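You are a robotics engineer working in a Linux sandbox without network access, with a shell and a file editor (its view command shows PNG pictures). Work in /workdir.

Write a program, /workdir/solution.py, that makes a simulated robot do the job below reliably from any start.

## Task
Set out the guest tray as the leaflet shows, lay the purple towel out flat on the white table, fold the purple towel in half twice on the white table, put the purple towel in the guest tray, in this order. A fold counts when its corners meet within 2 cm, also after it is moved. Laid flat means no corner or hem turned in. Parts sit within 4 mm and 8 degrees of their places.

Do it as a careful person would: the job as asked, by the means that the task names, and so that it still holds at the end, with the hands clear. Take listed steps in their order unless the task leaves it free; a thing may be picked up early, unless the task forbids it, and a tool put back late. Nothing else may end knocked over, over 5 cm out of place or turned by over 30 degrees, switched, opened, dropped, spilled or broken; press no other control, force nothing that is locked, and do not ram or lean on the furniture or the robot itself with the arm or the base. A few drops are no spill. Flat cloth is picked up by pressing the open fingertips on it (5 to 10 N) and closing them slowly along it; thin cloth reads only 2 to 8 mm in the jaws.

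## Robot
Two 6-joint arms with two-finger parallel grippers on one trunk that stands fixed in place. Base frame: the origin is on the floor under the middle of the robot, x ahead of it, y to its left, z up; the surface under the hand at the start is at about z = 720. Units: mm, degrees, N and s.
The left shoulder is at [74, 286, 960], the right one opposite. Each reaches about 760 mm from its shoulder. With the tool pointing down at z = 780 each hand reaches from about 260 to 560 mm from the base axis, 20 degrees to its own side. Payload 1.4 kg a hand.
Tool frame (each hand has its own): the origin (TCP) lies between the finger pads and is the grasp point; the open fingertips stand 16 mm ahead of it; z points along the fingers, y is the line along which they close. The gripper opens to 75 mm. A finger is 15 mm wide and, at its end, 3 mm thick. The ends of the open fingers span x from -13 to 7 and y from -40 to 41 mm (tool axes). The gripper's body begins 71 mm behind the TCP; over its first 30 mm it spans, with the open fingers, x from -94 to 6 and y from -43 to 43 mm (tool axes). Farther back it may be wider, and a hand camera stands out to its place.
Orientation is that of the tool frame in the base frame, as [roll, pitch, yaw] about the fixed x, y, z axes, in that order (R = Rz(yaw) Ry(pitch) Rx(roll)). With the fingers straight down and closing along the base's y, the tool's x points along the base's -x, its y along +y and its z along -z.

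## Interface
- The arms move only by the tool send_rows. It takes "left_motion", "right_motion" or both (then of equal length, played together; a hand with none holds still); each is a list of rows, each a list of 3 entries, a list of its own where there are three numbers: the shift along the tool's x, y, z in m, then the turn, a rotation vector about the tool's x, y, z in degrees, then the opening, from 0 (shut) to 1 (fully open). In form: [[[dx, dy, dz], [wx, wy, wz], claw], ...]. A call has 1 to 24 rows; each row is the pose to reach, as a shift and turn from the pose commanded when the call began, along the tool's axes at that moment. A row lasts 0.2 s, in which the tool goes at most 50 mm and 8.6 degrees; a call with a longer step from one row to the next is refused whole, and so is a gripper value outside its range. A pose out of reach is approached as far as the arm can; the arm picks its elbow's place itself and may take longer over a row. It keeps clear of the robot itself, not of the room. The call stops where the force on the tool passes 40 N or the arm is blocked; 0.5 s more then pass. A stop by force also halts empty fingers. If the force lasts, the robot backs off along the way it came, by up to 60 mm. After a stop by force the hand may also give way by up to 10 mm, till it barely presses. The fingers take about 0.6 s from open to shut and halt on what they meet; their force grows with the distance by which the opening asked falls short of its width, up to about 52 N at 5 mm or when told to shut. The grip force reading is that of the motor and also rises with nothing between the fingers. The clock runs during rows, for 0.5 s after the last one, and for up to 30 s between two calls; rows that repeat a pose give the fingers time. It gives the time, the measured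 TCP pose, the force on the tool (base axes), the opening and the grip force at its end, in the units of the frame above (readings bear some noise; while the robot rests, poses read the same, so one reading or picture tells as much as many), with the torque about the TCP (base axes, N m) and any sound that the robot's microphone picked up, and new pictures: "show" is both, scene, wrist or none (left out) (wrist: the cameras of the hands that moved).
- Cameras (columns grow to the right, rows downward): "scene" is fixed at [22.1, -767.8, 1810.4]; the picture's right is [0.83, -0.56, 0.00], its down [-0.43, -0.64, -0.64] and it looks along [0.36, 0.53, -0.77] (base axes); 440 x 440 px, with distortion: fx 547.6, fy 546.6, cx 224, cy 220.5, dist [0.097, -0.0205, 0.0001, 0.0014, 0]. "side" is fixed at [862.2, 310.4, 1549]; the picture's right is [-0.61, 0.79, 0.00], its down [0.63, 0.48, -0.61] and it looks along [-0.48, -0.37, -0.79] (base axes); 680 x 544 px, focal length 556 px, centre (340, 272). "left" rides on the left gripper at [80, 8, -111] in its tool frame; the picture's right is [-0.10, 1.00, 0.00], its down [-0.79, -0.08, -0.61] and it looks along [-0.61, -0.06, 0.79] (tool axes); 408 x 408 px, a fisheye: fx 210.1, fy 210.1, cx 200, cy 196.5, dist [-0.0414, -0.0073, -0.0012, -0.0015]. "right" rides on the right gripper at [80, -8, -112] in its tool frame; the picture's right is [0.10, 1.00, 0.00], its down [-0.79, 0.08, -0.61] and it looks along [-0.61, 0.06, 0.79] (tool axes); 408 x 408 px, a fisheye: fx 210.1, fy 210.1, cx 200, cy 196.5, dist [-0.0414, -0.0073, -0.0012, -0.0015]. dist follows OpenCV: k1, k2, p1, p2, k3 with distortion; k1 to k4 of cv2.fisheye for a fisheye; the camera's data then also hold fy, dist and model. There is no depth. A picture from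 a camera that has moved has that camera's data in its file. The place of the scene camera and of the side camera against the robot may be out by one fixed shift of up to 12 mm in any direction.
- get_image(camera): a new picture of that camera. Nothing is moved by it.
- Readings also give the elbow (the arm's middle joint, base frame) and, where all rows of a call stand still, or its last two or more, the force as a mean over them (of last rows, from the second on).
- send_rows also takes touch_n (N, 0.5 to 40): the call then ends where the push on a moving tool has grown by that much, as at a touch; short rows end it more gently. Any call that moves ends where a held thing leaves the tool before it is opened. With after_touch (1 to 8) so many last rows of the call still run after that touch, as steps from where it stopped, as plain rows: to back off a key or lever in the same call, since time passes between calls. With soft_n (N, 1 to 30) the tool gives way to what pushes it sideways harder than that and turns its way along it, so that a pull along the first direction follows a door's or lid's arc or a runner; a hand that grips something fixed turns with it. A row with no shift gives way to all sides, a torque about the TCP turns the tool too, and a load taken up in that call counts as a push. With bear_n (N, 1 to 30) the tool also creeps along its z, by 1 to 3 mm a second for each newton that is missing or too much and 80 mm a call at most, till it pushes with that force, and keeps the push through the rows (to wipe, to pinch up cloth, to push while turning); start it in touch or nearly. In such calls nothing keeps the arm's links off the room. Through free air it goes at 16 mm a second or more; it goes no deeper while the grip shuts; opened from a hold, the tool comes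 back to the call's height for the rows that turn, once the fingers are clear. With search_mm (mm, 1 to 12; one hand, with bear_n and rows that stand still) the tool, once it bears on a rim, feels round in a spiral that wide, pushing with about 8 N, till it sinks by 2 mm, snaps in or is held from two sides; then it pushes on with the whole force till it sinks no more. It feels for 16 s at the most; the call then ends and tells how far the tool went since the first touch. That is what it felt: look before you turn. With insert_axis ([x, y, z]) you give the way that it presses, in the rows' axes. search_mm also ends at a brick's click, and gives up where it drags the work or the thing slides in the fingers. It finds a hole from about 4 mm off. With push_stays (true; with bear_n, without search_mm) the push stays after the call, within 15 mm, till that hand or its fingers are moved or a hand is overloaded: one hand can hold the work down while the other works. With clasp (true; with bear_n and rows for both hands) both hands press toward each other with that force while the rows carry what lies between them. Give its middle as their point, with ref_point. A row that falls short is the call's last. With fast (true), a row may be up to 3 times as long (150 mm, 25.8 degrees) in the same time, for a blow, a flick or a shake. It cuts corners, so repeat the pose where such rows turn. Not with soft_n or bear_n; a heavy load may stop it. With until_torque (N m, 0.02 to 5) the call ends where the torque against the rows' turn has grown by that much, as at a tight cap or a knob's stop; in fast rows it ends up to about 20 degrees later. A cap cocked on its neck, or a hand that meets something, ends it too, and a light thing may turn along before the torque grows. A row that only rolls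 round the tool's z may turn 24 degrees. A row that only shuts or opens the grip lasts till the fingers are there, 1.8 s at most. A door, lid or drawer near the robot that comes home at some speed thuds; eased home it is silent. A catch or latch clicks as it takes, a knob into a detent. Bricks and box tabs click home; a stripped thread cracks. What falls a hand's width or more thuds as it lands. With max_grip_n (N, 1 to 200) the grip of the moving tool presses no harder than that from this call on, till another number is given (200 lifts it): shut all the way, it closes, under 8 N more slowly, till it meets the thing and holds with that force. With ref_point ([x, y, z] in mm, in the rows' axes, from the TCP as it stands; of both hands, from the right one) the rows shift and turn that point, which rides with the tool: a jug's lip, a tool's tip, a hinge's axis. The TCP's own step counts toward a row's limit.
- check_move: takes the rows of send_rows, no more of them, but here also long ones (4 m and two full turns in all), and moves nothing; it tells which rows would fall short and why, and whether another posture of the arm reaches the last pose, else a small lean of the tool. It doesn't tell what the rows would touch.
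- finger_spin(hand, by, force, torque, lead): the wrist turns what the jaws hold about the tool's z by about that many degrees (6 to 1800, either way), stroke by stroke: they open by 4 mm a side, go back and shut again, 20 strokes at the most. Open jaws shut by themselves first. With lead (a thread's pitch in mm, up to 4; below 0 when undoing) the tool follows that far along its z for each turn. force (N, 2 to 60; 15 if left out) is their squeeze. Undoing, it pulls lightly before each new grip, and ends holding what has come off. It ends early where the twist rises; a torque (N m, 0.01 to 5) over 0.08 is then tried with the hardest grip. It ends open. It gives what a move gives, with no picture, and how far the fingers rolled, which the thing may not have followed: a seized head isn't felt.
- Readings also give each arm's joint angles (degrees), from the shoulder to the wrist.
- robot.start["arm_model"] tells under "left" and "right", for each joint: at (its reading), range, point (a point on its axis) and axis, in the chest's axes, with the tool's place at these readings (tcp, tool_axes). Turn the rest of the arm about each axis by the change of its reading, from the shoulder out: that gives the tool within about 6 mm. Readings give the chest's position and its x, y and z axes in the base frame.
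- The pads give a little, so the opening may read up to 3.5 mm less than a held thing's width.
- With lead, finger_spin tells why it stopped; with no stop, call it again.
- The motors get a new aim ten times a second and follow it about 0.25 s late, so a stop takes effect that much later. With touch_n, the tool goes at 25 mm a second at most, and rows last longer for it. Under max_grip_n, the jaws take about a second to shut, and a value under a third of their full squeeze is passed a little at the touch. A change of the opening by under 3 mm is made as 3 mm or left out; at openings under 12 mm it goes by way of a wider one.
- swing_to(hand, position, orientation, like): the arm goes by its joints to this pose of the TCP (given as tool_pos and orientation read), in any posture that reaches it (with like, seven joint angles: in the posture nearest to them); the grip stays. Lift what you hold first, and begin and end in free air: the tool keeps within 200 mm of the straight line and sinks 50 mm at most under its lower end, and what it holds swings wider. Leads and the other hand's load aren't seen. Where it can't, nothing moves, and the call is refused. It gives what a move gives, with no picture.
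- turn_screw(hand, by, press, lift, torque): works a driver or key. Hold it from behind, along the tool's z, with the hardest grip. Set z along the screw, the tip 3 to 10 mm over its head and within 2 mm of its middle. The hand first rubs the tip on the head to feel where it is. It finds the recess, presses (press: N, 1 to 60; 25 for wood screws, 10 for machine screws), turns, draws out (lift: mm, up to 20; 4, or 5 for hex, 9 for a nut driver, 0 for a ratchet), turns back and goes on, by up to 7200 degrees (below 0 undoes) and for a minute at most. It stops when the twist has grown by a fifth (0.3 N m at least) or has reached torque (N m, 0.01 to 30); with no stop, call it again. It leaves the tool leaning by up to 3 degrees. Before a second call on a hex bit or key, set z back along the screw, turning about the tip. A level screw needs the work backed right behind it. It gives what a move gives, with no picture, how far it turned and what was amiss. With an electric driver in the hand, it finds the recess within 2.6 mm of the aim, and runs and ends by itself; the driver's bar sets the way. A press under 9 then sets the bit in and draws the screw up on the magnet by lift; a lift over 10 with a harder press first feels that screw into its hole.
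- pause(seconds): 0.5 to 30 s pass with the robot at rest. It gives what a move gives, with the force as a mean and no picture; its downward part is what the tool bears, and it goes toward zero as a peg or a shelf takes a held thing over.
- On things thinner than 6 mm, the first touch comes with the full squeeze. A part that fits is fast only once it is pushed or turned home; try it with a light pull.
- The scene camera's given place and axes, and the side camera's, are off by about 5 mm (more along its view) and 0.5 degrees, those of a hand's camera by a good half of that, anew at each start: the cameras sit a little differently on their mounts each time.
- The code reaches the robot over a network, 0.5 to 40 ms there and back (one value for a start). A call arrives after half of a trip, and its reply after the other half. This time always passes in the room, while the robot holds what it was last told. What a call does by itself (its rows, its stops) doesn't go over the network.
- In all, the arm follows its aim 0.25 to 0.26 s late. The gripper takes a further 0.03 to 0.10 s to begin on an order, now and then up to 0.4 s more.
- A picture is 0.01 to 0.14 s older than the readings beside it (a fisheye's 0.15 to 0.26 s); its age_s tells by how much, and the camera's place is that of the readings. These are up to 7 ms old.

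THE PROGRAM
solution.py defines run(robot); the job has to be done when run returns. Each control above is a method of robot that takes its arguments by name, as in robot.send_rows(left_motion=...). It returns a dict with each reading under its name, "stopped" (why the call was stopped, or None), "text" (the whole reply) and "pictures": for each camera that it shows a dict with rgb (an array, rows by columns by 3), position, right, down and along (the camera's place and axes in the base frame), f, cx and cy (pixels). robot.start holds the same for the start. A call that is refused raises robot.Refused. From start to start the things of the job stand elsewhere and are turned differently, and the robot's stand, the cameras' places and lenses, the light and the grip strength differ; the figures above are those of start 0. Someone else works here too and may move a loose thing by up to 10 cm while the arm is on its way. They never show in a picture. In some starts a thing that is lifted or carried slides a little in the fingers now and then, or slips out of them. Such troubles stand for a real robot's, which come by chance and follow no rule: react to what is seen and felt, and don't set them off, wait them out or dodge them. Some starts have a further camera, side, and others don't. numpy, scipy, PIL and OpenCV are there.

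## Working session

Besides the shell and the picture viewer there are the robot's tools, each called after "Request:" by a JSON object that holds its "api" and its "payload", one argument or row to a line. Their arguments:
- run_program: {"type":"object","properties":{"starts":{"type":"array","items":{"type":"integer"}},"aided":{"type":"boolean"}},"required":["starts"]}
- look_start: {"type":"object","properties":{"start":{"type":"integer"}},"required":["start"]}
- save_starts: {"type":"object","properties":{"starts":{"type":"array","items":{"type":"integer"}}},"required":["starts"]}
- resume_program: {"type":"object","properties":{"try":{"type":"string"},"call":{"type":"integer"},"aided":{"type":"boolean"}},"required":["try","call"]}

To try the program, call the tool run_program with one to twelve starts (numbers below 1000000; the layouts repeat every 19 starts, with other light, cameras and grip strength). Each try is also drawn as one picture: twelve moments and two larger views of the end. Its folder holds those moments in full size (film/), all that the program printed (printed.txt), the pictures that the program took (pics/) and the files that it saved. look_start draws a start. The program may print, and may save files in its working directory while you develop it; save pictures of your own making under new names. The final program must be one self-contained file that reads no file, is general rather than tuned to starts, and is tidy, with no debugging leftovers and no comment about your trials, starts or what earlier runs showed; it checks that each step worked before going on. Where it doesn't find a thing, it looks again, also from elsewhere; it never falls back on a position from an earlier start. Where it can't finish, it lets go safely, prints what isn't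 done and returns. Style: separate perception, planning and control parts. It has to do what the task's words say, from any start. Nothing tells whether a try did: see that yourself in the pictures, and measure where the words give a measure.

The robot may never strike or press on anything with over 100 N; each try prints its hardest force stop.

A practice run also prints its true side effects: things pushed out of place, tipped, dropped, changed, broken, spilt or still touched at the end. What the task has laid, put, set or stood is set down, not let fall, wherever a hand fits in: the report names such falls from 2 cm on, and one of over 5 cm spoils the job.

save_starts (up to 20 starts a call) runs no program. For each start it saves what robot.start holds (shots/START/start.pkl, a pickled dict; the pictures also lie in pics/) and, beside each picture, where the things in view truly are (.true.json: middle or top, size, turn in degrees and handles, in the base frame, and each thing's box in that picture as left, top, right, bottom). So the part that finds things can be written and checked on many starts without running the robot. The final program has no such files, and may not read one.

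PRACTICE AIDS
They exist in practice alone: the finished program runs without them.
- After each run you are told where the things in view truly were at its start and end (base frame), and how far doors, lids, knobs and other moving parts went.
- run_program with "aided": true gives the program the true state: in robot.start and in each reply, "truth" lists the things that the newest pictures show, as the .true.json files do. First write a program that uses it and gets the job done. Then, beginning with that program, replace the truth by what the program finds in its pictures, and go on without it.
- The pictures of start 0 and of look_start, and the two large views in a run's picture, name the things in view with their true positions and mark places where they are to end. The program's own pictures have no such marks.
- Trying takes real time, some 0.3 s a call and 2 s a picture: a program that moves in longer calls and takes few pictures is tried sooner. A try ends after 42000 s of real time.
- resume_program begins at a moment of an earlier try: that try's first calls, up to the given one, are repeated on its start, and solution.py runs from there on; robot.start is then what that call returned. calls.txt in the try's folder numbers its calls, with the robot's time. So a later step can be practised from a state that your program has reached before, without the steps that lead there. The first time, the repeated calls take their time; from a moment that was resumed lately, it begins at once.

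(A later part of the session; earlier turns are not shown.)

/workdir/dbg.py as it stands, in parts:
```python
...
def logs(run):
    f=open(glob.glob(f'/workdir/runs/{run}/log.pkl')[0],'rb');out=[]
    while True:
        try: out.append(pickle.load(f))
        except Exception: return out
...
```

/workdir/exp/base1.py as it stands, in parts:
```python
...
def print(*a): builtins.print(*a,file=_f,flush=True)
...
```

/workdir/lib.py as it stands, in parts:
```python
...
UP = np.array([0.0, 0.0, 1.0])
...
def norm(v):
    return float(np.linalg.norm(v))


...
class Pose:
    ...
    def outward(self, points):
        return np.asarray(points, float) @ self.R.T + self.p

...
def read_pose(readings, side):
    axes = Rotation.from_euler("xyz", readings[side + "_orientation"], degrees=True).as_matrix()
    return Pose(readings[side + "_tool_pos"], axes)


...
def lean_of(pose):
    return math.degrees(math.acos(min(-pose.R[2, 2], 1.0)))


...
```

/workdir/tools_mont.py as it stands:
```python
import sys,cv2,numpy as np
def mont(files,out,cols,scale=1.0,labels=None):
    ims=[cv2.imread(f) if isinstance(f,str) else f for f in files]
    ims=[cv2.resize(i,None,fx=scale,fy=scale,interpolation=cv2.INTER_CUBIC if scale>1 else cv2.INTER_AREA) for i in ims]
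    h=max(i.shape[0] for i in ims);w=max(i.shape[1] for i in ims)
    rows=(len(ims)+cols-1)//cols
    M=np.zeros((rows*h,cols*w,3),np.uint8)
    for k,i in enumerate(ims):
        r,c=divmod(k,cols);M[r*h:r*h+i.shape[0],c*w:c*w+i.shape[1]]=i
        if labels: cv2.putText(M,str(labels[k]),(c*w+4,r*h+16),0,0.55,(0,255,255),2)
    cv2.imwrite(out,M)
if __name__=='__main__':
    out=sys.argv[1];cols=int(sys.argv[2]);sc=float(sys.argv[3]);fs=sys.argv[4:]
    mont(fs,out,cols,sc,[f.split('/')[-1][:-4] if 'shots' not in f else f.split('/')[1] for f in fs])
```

View /workdir/tmp/a.png

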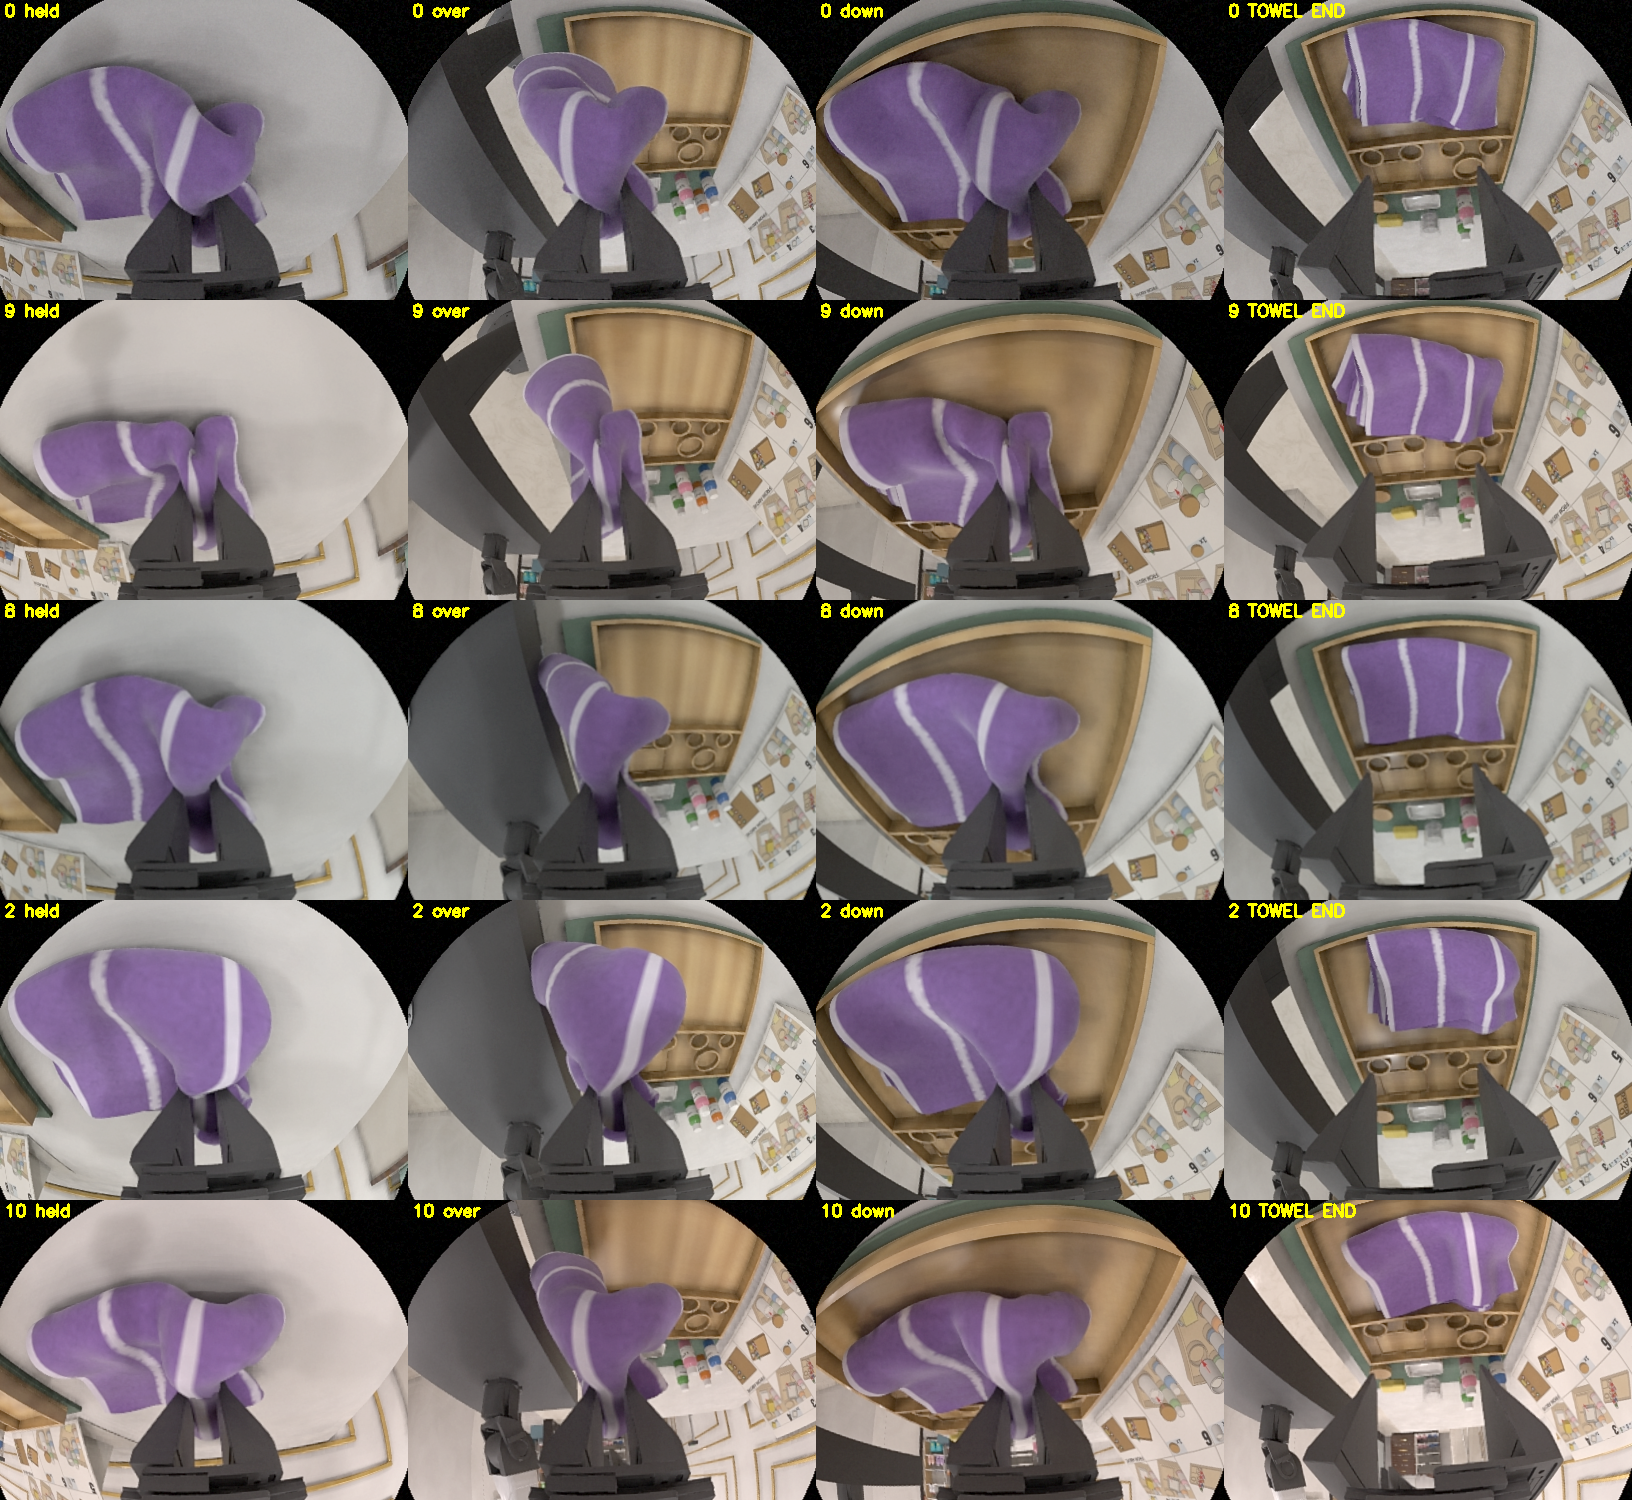

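```bash
cd /workdir; which gcc cc g++ clang; python -c "import numba" 2>&1 | tail -1; python -c "import mujoco" 2>&1 | tail -1; head -8 exp/e16.py | cut -c1-260; python t45.py 019 2>&1 | cut -c1-200; head -8 exp/e17.py | cut -c1-260;  python t45.py 020 2>&1 | cut -c1-200; python t45.py 023 | cut -c1-330
```

```text
ModuleNotFoundError: No module named 'numba'
#        drift1 pin tipR tipL | opening tail across return
TABLEV={2:(14,4,60,52,66,18,0,15),3:(14,4,68,58,75,18,0,15),7:(14,4,52,44,66,8,0,15),9:(14,4,60,48,75,8,15,15),16:(8,4,68,56,66,18,15,15),0:(8,4,60,52,75,25,0,15),
 5:(20,4,60,52,66,18,0,0),15:(20,4,68,58,75,15,15,25),1:(14,0,62,52,66,-8,0,0),12:(20,0,66,52,75,15,0,25),17:(14,0,66,54,75,-8,15,0),18:(8,0,60,48,66,12,0,25)}
v=TABLEV.get(START%19,TABLEV[2])
TUNE={("on",1):14,("on",2):12,("low",1):14,("low",2):14,"sweep":(22,15),('bite',1):30,('bite',2):42,('outside',1):18,('outside',2):18,'press':4,'opening':v[4]*1.,'tail':v[5],'across':v[6],'return':v[7],'leans':(25,-20),('stripe',1):10,('stripe',-1):1,
 ('drift',1):v[0],('drift',2):-4,('back',1,1):0,('back',1,-1):0,('back',2,-1):12,('back',2,1):4,'pin':v[1],('tip',-1):v[2],('tip',1):v[3]}
def closeup(w,t,rec):
    R=w.right;c=t.far_right
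(u hemward, v outward, z) bottom to top
(14,0,62,52,66,-8,0,0)  1 w4.1/3.0 1:[-3,6,4|-2,7,16] w8.1/8.9 F[-4,7,4|1,8,10|4,-9,27]=18 w15.5 E[11,34,0|24,33,0|27,19,5]=41
(14,0,66,54,75,-8,15,0) 17 w6.5/2.9 1:[2,5,5|-6,11,14] w5.2/7.0 F[1,8,5|0,1,11|3,-17,32]=25 w17.8 E[-1,9,4|5,6,8|11,-5,11]=18
(14,4,52,44,66,8,0,15)  7 w5.9/2.7 1:[-6,11,3|-3,12,15] w3.1/6.6 F[-8,11,4|-31,-2,19|-115,-197,5]=234 w11.3 E[54,87,-3|78,87,-3|72,-97,17]=185
(14,4,60,48,75,8,15,15)  9 w4.0/3.4 1:[0,4,5|-3,7,16] w7.8/10.5 F[-3,6,4|-8,7,11|-1,-13,25]=21 w14.5 E[40,16,-3|49,19,1|58,2,19]=58
(14,4,60,52,66,18,0,15)  2 w7.4/3.2 1:[-6,13,2|1,14,13] w6.0/9.8 F[-5,14,3|-6,-1,11|-12,-15,31]=30 w14.6 E[33,20,0|91,21,0|95,7,9]=95
(14,4,68,58,75,18,0,15)  3 w4.0/4.0 1:[-1,11,6|-2,15,16] w6.5/6.8 F[1,8,5|3,13,10|7,-23,21]=36 w12.7 E[51,20,0|54,27,4|55,-10,19]=60
(20,0,66,52,75,15,0,25) 12 w8.1/2.8 1:[-6,16,5|-7,15,14] w8.5/11.5 F[-6,14,5|-25,20,11|-15,8,21]=32 w16.1 E[-13,24,9|22,37,2|29,23,7]=43
(20,4,60,52,66,18,0,0)  5 w4.1/3.2 1:[0,11,6|4,15,16] w7.5/7.0 F[-3,13,6|-15,2,12|-16,-15,30]=31 w12.5 E[33,19,0|74,14,0|83,9,10]=83
(20,4,68,58,75,15,15,25) 15 w4.1/2.9 1:[-7,20,4|2,23,15] w8.8/6.9 F[-10,19,3|-1,8,9|-1,8,25]=21 w15.0 E[19,28,3|31,15,3|33,18,15]=38
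(8,0,60,48,66,12,0,25) 18 w3.8/3.8 1:[-1,-1,6|-3,1,15] w7.7/7.4 F[0,-1,6|5,3,19|10,-20,28]=24 w12.8 E[-4,6,4|2,11,11|1,-11,17]=22
(8,4,60,52,75,25,0,15)  0 w4.1/2.9 1:[-4,6,6|3,5,14] w7.2/7.2 F[-4,6,5|-14,10,14|-14,-15,36]=25 w15.9 E[39,12,0|60,23,13|62,5,29]=64
(8,4,68,56,66,18,15,15) 16 w4.0/8.6 1:[-7,10,6|-1,7,13] w7.6/3.2 F[-4,5,6|-1,-15,20|16,-160,0]=166 w11.3 E[74,7,1|89,-1,15|69,-151,7]=166
#        h grip | opening tail across return push
TABLEV={2:(14,0,66,-8,10,25,0),3:(20,0,75,-8,25,25,1),7:(26,0,75,-8,38,25,0),9:(14,10,66,0,25,25,1),16:(20,10,75,0,10,25,1),0:(26,10,75,-8,10,25,1),
 5:(17,0,66,-8,25,15,0),15:(23,0,75,0,38,25,1),1:(20,0,66,0,38,25,0),12:(17,10,75,-8,25,15,0),17:(23,10,66,-8,38,15,1),18:(20,10,75,0,25,25,0)}
v=TABLEV.get(START%19,TABLEV[2])
TUNE={("on",1):14,("on",2):12,("low",1):14,("low",2):14,"sweep":(22,15),('bite',1):30,('bite',2):44,('outside',1):18,('outside',2):18,'press':4,'opening':v[2]*1.,'tail':v[3],'across':v[4],'return':v[5],'push':v[6],'leans':(25,-20),('stripe',1):7,('stripe',-1):
 ('drift',1):15,('drift',2):-4,('back',1,1):0,('back',1,-1):0,('back',2,-1):12,('back',2,1):4,('tip',-1):60,('tip',1):52,('tilt',1):0,('tilt',2):5,'grip':v[1]}
def roll(w,t,rec,h,d,tag):
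    L=w.left;p=t.near_right+t.ahead*(24-d[0]/4)+t.left*58;yaw=heading(t.ahead);d3=at_height(t.ahead*d[0]+t.left*d[1],0)
(u hemward, v outward, z) bottom to top
(14,0,66,-8,10,25,0)  2 w4.1/2.9 1:[-4,13,3|-4,10,13] w7.0/8.2 F[-4,11,3|-11,8,11|-11,-9,27]=21 w12.8 E[-3,15,4|-27,31,15|-33,23,31]=41
(14,10,66,0,25,25,1)  9 w7.8/2.7 1:[5,9,5|2,10,17] w7.6/8.6 F[4,10,5|-1,10,12|-10,0,25]=17 w9.9 E[-6,20,3|1,25,22|6,19,20]=25
(17,0,66,-8,25,15,0)  5 w3.8/2.9 1:[3,6,5|4,12,15] w7.0/7.2 F[5,6,5|-6,1,13|-14,-17,25]=30 w11.0 E[54,64,0|40,74,5|36,63,13]=84
(17,10,75,-8,25,15,0) 12 w7.1/2.8 1:[2,9,6|3,12,13] w8.1/6.0 F[4,9,5|-8,5,13|-15,-7,28]=25 w13.6 E[36,28,-1|37,26,20|39,17,28]=46
(20,0,66,0,38,25,0)  1 w7.4/3.7 1:[-7,16,8|-7,13,14] w5.9/9.6 F[-5,9,5|-12,14,11|-2,-11,22]=27 w14.8 E[-19,11,7|-8,20,22|14,2,9]=34
(20,0,75,-8,25,25,1)  3 w4.0/6.5 1:[3,14,4|0,15,16] w8.1/5.3 F[4,13,4|2,3,11|-3,-8,20]=22 w15.8 E[-20,17,10|-22,10,15|-23,7,20]=26
(20,10,75,0,10,25,1) 16 w4.3/2.9 1:[-8,19,3|4,16,15] w7.7/6.5 F[-7,18,4|-3,11,10|-15,6,18]=19 w15.1 E[-1,43,6|2,41,12|-5,36,26]=43
(20,10,75,0,25,25,0) 18 w4.2/3.2 1:[-5,10,4|-2,12,15] w5.8/9.3 F[-4,10,3|-11,5,11|-19,-23,26]=36 w14.4 E[11,27,-6|17,29,-3|23,10,13]=34
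(23,0,75,0,38,25,1) 15 w7.8/4.3 1:[3,13,4|2,13,17] w6.6/10.5 F[2,11,5|-5,13,12|-20,-6,20]=28 w13.2 E[6,7,5|5,8,11|-10,-11,18]=24
(23,10,66,-8,38,15,1) 17 w6.3/2.7 1:[7,6,4|-1,11,13] w4.1/8.5 F[8,3,5|-11,-9,13|-32,-27,24]=50 w7.2 E[70,29,0|78,11,6|85,-20,21]=87
(26,0,75,-8,38,25,0)  7 w5.9/2.7 1:[-3,12,3|-3,12,15] w7.0/6.6 F[-3,12,3|-5,-7,12|-28,-20,19]=41 w9.4 E[-7,18,0|22,3,4|24,-15,21]=45
(26,10,75,-8,10,25,1)  0 w4.1/2.9 1:[-3,10,6|-1,7,15] w8.7/9.3 F[-2,10,6|-10,12,12|-10,-13,26]=25 w12.2 E[-17,31,5|-32,37,19|-29,22,29]=49
(u hemward, v outward, z) bottom to top
(-1,'A') 15 w4.1/6.2 1:[5,-9,5|6,24,12] w8.1/9.8 F[5,-7,6|3,-2,11|3,-4,23]=9 w13.4,11.3,11.1 A[3,-6,6|2,1,10|-2,-3,23]=7 w12.3,14.1,16.0 A[6,35,0|-1,85,0|8,83,19]=85 w10.2,15.3,12.7 A[13,47,0|12,92,0|28,81,2]=93
(-1,'B')  1 w8.1/3.0 1:[-4,3,5|-6,8,12] w7.8/8.9 F[-4,4,4|-16,20,13|-6,5,23]=26 w13.3,13.7 A[-2,1,5|-17,20,9|7,-3,12]=33 w17.4 A[8,4,4|-3,22,8|26,-5,6]=40 w17.0 A[10,18,0|13,45,0|42,25,0]=49
(-1,'C') 12 w7.6/3.0 1:[5,-10,5|-5,17,12] w6.4/9.9 F[5,-7,5|0,-6,11|-1,-5,24]=9 w16.3 A[4,60,0|7,72,1|20,62,6]=72 w21.4 A[-15,46,0|-4,49,3|6,38,8]=49 w23.7 A[-5,12,0|10,40,0|21,27,9]=41
(-1,'D') 17 w6.7/3.1 1:[5,-1,5|2,19,12] w8.3/7.7 F[4,4,5|-7,9,13|-11,4,29]=15 w15.1 A[22,7,0|32,11,19|23,9,27]=34 w17.3 A[33,27,0|77,31,0|76,31,22]=83 w21.2 A[5,20,1|35,14,1|59,34,12]=68
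(-1,'F') 18 w3.8/7.0 1:[-4,3,5|-2,6,13] w8.6/7.7 F[-5,6,4|-13,17,13|-10,5,26]=21 w11.8,11.5,11.2 A[-4,6,4|-16,15,13|-8,-2,27]=22 w12.8,7.7,8.0 A[-4,5,4|-17,13,13|-9,-5,26]=21 w8.6,9.0,8.6 A[-5,4,4|-20,10,13|-10,-12,27]=24
(1,'A')  2 w4.4/2.9 1:[8,-12,5|5,3,14] w5.8/7.3 F[7,-1,8|-2,16,8|-17,-6,21]=27 w14.8 A[3,49,0|-8,54,-1|-12,93,29]=94 w18.8 A[-9,45,0|-17,51,-1|-2,70,34]=70 w19.7 A[-4,44,0|-14,49,-1|-2,57,41]=57
(1,'B')  3 w4.0/3.1 1:[10,-21,3|16,10,14] again line 1208, in survey <run_path>.Trouble: the towel isn't found
(1,'C')  7 w4.3/2.7 1:[5,-10,4|-2,-5,15] w0.0/8.6,0.0,0.0 F[-1,5,11|-6,-1,31|-13,-14,36]=22 w19.1 A[-18,18,4|-23,50,4|-23,37,28]=55 w8.2,7.4,8.2 A[-26,6,3|-38,7,5|-19,-7,46]=39 w7.4,12.9,11.7 A[-14,2,3|-26,-5,12|-2,-29,31]=34
(1,'D')  5 w6.1/2.6 1:[3,-11,7|11,6,14] w0.0/7.2,4.6,5.2 F[12,-6,7|12,-1,12|9,-27,29]=28 w16.5 A[11,-10,8|9,-1,12|10,-25,23]=27 w16.5 A[73,-13,1|74,-5,7|77,-30,15]=83 w19.7 A[7,-23,-10|74,-16,-8|83,-35,-1]=90
(1,'D')  9 w8.0/2.7 1:[0,-16,6|-1,5,10] w7.3/6.5 F[0,-3,7|-11,17,10|-15,-4,26]=23 w16.6 A[38,-11,-1|90,3,1|87,-11,7]=90 w19.9 A[19,-5,-3|86,-9,-2|75,-19,5]=86 w23.1 A[4,-5,-1|48,-3,-1|54,-19,1]=57
(1,'E') 16 w4.0/3.8 1:[3,-12,9|-3,13,12] w0.0/6.5,2.5,3.1 F[-5,-6,5|-11,3,12|-11,-17,26]=20 w14.8 A[-5,-2,6|-10,4,13|-13,-13,22]=18 w16.6 A[-18,9,5|-24,16,11|-24,-4,21]=29 w17.3 A[-19,14,7|-24,21,12|-26,2,21]=32
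(1,'F')  0 w6.7/2.9 1:[6,-10,6|9,4,15] w6.7/4.9,7.2,7.0 F[10,-4,7|12,9,22|-6,-25,19]=38 w15.4 A[7,19,4|10,34,12|-15,4,19]=39 w16.5 A[11,9,3|20,26,11|-6,-5,18]=40 w17.1 A[9,-9,4|19,5,12|1,-35,18]=44which: no gcc in (/usr/local/sbin:/usr/local/bin:/usr/sbin:/usr/bin:/sbin:/bin)
which: no cc in (/usr/local/sbin:/usr/local/bin:/usr/sbin:/usr/bin:/sbin:/bin)
which: no g++ in (/usr/local/sbin:/usr/local/bin:/usr/sbin:/usr/bin:/sbin:/bin)
which: no clang in (/usr/local/sbin:/usr/local/bin:/usr/sbin:/usr/bin:/sbin:/bin)
```

```bash
cd /workdir; cat > t53.py <<'E'
import sys,re,glob,numpy as np
def f(D): return str(np.round(D).astype(int).tolist()).replace(' ','').replace('],[','|').replace('[[','[').replace(']]',']')
for fn in sorted(glob.glob(f'runs/{sys.argv[1]}_start*/out.txt')):
    T=open(fn).read();o=[fn.split('start')[1][:-8].rjust(2),re.search(r'variant (.*?) yb',T)[1][5:8]]
    C=np.array(eval(re.search(r'TOWEL FOLD2 (\[\[.*?\]\])',T)[1]),float);S=np.array(eval(re.findall(r'survey (\[\[.*?\]\])',T)[-1]),float)
    a=(S[0]+S[1]-S[2]-S[3]);a/=np.linalg.norm(a);l=np.array([-a[1],a[0]]);A=np.array([l,-a]).T
    o.append(f'yaw{np.degrees(np.arctan2(a[1],a[0])):.0f} S'+f((S-C[1,:2])@A))
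    T=T[T.index('TOWEL FOLD2'):T.index(' held [')+300]
    for m in re.finditer(r'(pressed|pinched) (\[.*?\]) (\[.*?\])( [\d.]+)?',T):
        p=np.array(eval(m[2]));o.append(m[1][1]+f((p[:2]-C[1,:2])@A)+f'z{p[2]}F{eval(m[3])[2]}'+(m[4] or ''))
    H=np.array(eval(re.search(r'held.*TRUE (\[\[.*?\]\])',T)[1]),float);o.append('c1moved'+f((H[1]-C[1])[:2]@A))
    print(*o)
E
python t53.py 024
```

```text
 0 150 yaw1 S[15,-2|217,-21|216,109|16,128] r[161,43]z729F15 i[157,21]z732F7 15.4 c1moved[21,-12]
10 165 yaw-13 S[10,2|197,4|204,138|3,130] r[145,74]z730F15 i[141,49]z733F6 15.9 c1moved[18,-15]
13 165 yaw-0 S[4,-5|197,-5|208,125|-7,125] r[149,58]z731F14 i[140,34]z736F5 16.3 c1moved[18,-20]
16 165 yaw7 S[10,3|205,-18|214,111|2,128] r[153,38]z729F8 i[153,38]z729F12 16.6 c1moved[40,-15]
 2 180 yaw3 S[9,-7|213,-40|202,68|20,123] r[154,14]z727F11 i[149,5]z730F11 15.7 c1moved[20,-18]
 3 150 yaw3 S[5,6|212,-12|211,119|6,132] r[159,53]z730F14 i[149,30]z734F10 16.1 c1moved[11,-9]
 4 165 yaw-1 S[17,4|214,-18|219,113|12,128] r[161,45]z730F11 i[157,29]z734F8 14.4 r[162,51]z730F11 i[159,32]z732F7 16.0 c1moved[20,-24]
 5 180 yaw-5 S[-3,1|205,0|200,133|2,130] r[148,69]z729F13 i[142,43]z732F8 14.5 r[148,67]z728F12 i[140,47]z731F7 17.4 c1moved[2,-21]
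 6 150 yaw1 S[-4,-1|207,-7|206,126|-3,131] r[154,57]z730F13 i[148,43]z731F7 12.8 r[153,59]z730F11 i[145,45]z730F8 15.8 c1moved[-2,0]
 7 165 yaw6 S[11,-9|217,-23|218,105|9,117] r[161,36]z728F10 i[159,37]z731F13 16.8 c1moved[31,-12]
 8 180 yaw-2 S[0,0|207,-2|204,131|4,127] r[152,64]z730F12 i[142,48]z732F7 15.3 c1moved[6,-2]
 9 150 yaw-7 S[16,-5|210,1|213,124|13,123] r[154,65]z730F15 i[154,40]z733F5 13.4 r[153,63]z730F13 i[155,45]z733F6 13.2 r[153,61]z730F12 i[153,44]z735F8 14.5 c1moved[0,-7]
```

```bash
cd /workdir; cat > t54.py <<'E'
from dbg import *
import re,sys
for k in (13,10,7):
    run=f'024_start{k}';T=open(f'runs/{run}/out.txt').read();log=logs(run)
    n1=int(re.search(r'#(\d+) t=\S+ w=\S+ held',T)[1]);n0=int(re.search(r'#(\d+) t=\S+ w=\S+ TOWEL FOLD2',T)[1])
    aim=None
    for n in range(n0+2,n1):
        name,kw,res=log[n]
        if name!='send_rows' or 'left_motion' not in kw: continue
        P=read_pose(res,'left');r=kw['left_motion'][-1]
        print(k,n,len(kw['left_motion']),'step',P.R@np.array(r[0])*1000,P.R@np.array(r[1]),'tip',P.outward(UP*16),'lean',round(lean_of(P),1),'F',res['left_force'],'T',res['left_wrist_torque'],res['left_gripper_width'])
E
python t54.py
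```

```text
13 124 9 step [  49.2    7.9 -149.8] [  0.3 -14.4  -0.3] tip [422.7 187.  768.5] lean 15.7 F [0.4, -0.5, 1.4] T [0.03, 0.04, -0.02] 74.9
13 125 2 step [-1.5 -0.3 -5.7] [0.  0.3 0.6] tip [420.6 187.5 761.2] lean 15.0 F [0.7, 0.3, 1.1] T [-0.03, 0.04, -0.01] 74.9
13 126 4 step [-19.3   5.7 -49.6] [ 1.2  3.5 -0.1] tip [413.  189.2 730.4] lean 14.0 F [-2.1, 0.6, 13.7] T [-0.06, 0.05, -0.05] 74.9
13 127 2 step [25.1 -7.2 15.1] [-1.4 -4.3  0.1] tip [418.  187.9 731.4] lean 14.1 F [-3.9, 1.7, 12.0] T [-0.04, 0.08, -0.03] 74.9
13 128 2 step [ 9.7 -2.8 11. ] [-1.  -2.9 -0.2] tip [421.7 187.  733.6] lean 15.1 F [-2.4, 0.6, 6.1] T [0.03, 0.09, 0.01] 74.9
13 129 10 step [-0.  0. -0.] [0. 0. 0.] tip [436.9 181.4 735.8] lean 18.6 F [-0.9, 0.0, 4.6] T [0.07, 0.07, -0.03] 16.3
13 130 2 step [19.8 -6.3 27.7] [-1.4 -4.4  0. ] tip [446.1 178.4 747.8] lean 20.7 F [1.3, -0.1, -1.1] T [0.17, 0.05, -0.05] 16.3
10 124 11 step [  71.7  -13.1 -146.1] [ -1.2 -18.4 -13.1] tip [440.1 159.7 764.2] lean 18.8 F [1.2, 0.2, 1.0] T [0.0, 0.04, 0.02] 74.9
10 125 2 step [-2.4  2.7 -4.2] [-0.5  0.6  0.1] tip [437.8 161.5 759.3] lean 18.3 F [1.5, -0.3, 0.3] T [0.03, -0.02, -0.01] 74.9
10 126 4 step [-22.8   7.8 -52.2] [1.2 4.2 0.4] tip [425.6 164.8 726.5] lean 16.5 F [-3.6, 2.4, 14.9] T [-0.17, 0.03, -0.1] 74.9
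10 127 2 step [31.2 -9.4 20.3] [-1.6 -5.7  0.2] tip [437.8 161.2 727.4] lean 18.0 F [-4.1, 1.4, 6.9] T [-0.1, 0.02, 0.01] 74.9
10 128 10 step [-2.8  1.  -3. ] [ 0.2  0.6 -0. ] tip [449.  156.3 729.1] lean 20.4 F [-2.1, -0.2, 6.1] T [-0.05, 0.01, -0.02] 15.9
10 129 2 step [21.5 -7.3 33.8] [-1.8 -5.1  0.1] tip [456.3 153.9 741. ] lean 22.3 F [-0.6, -0.8, -1.2] T [-0.03, -0.03, -0.05] 15.6
7 123 6 step [   4.6   43.2 -156. ] [0.2 0.8 6.6] tip [419.  320.2 767.7] lean 1.0 F [0.3, 0.0, 0.3] T [0.0, 0.03, 0.04] 74.9
7 124 2 step [-2.1 -0.3 -3.9] [0.  0.6 0.4] tip [415.9 320.2 763.2] lean 1.0 F [-1.0, -0.3, 0.1] T [0.0, -0.01, -0.02] 74.9
7 125 4 step [-10.1  -1.2 -48.6] [-0.3  2.1 -0.1] tip [411.8 320.  730.5] lean 1.6 F [-1.0, -0.2, 9.6] T [-0.02, -0.07, 0.0] 74.5
7 126 10 step [2.  0.2 3.1] [ 0.  -0.4  0. ] tip [410.9 317.5 733.2] lean 1.9 F [0.2, 0.3, 13.4] T [-0.1, -0.11, -0.16] 16.8
7 127 2 step [11.9  0.9 24.4] [ 0.1 -2.6  0. ] tip [412.6 317.7 738.2] lean 1.4 F [0.1, 0.2, 2.3] T [-0.03, -0.01, -0.12] 16.4
```

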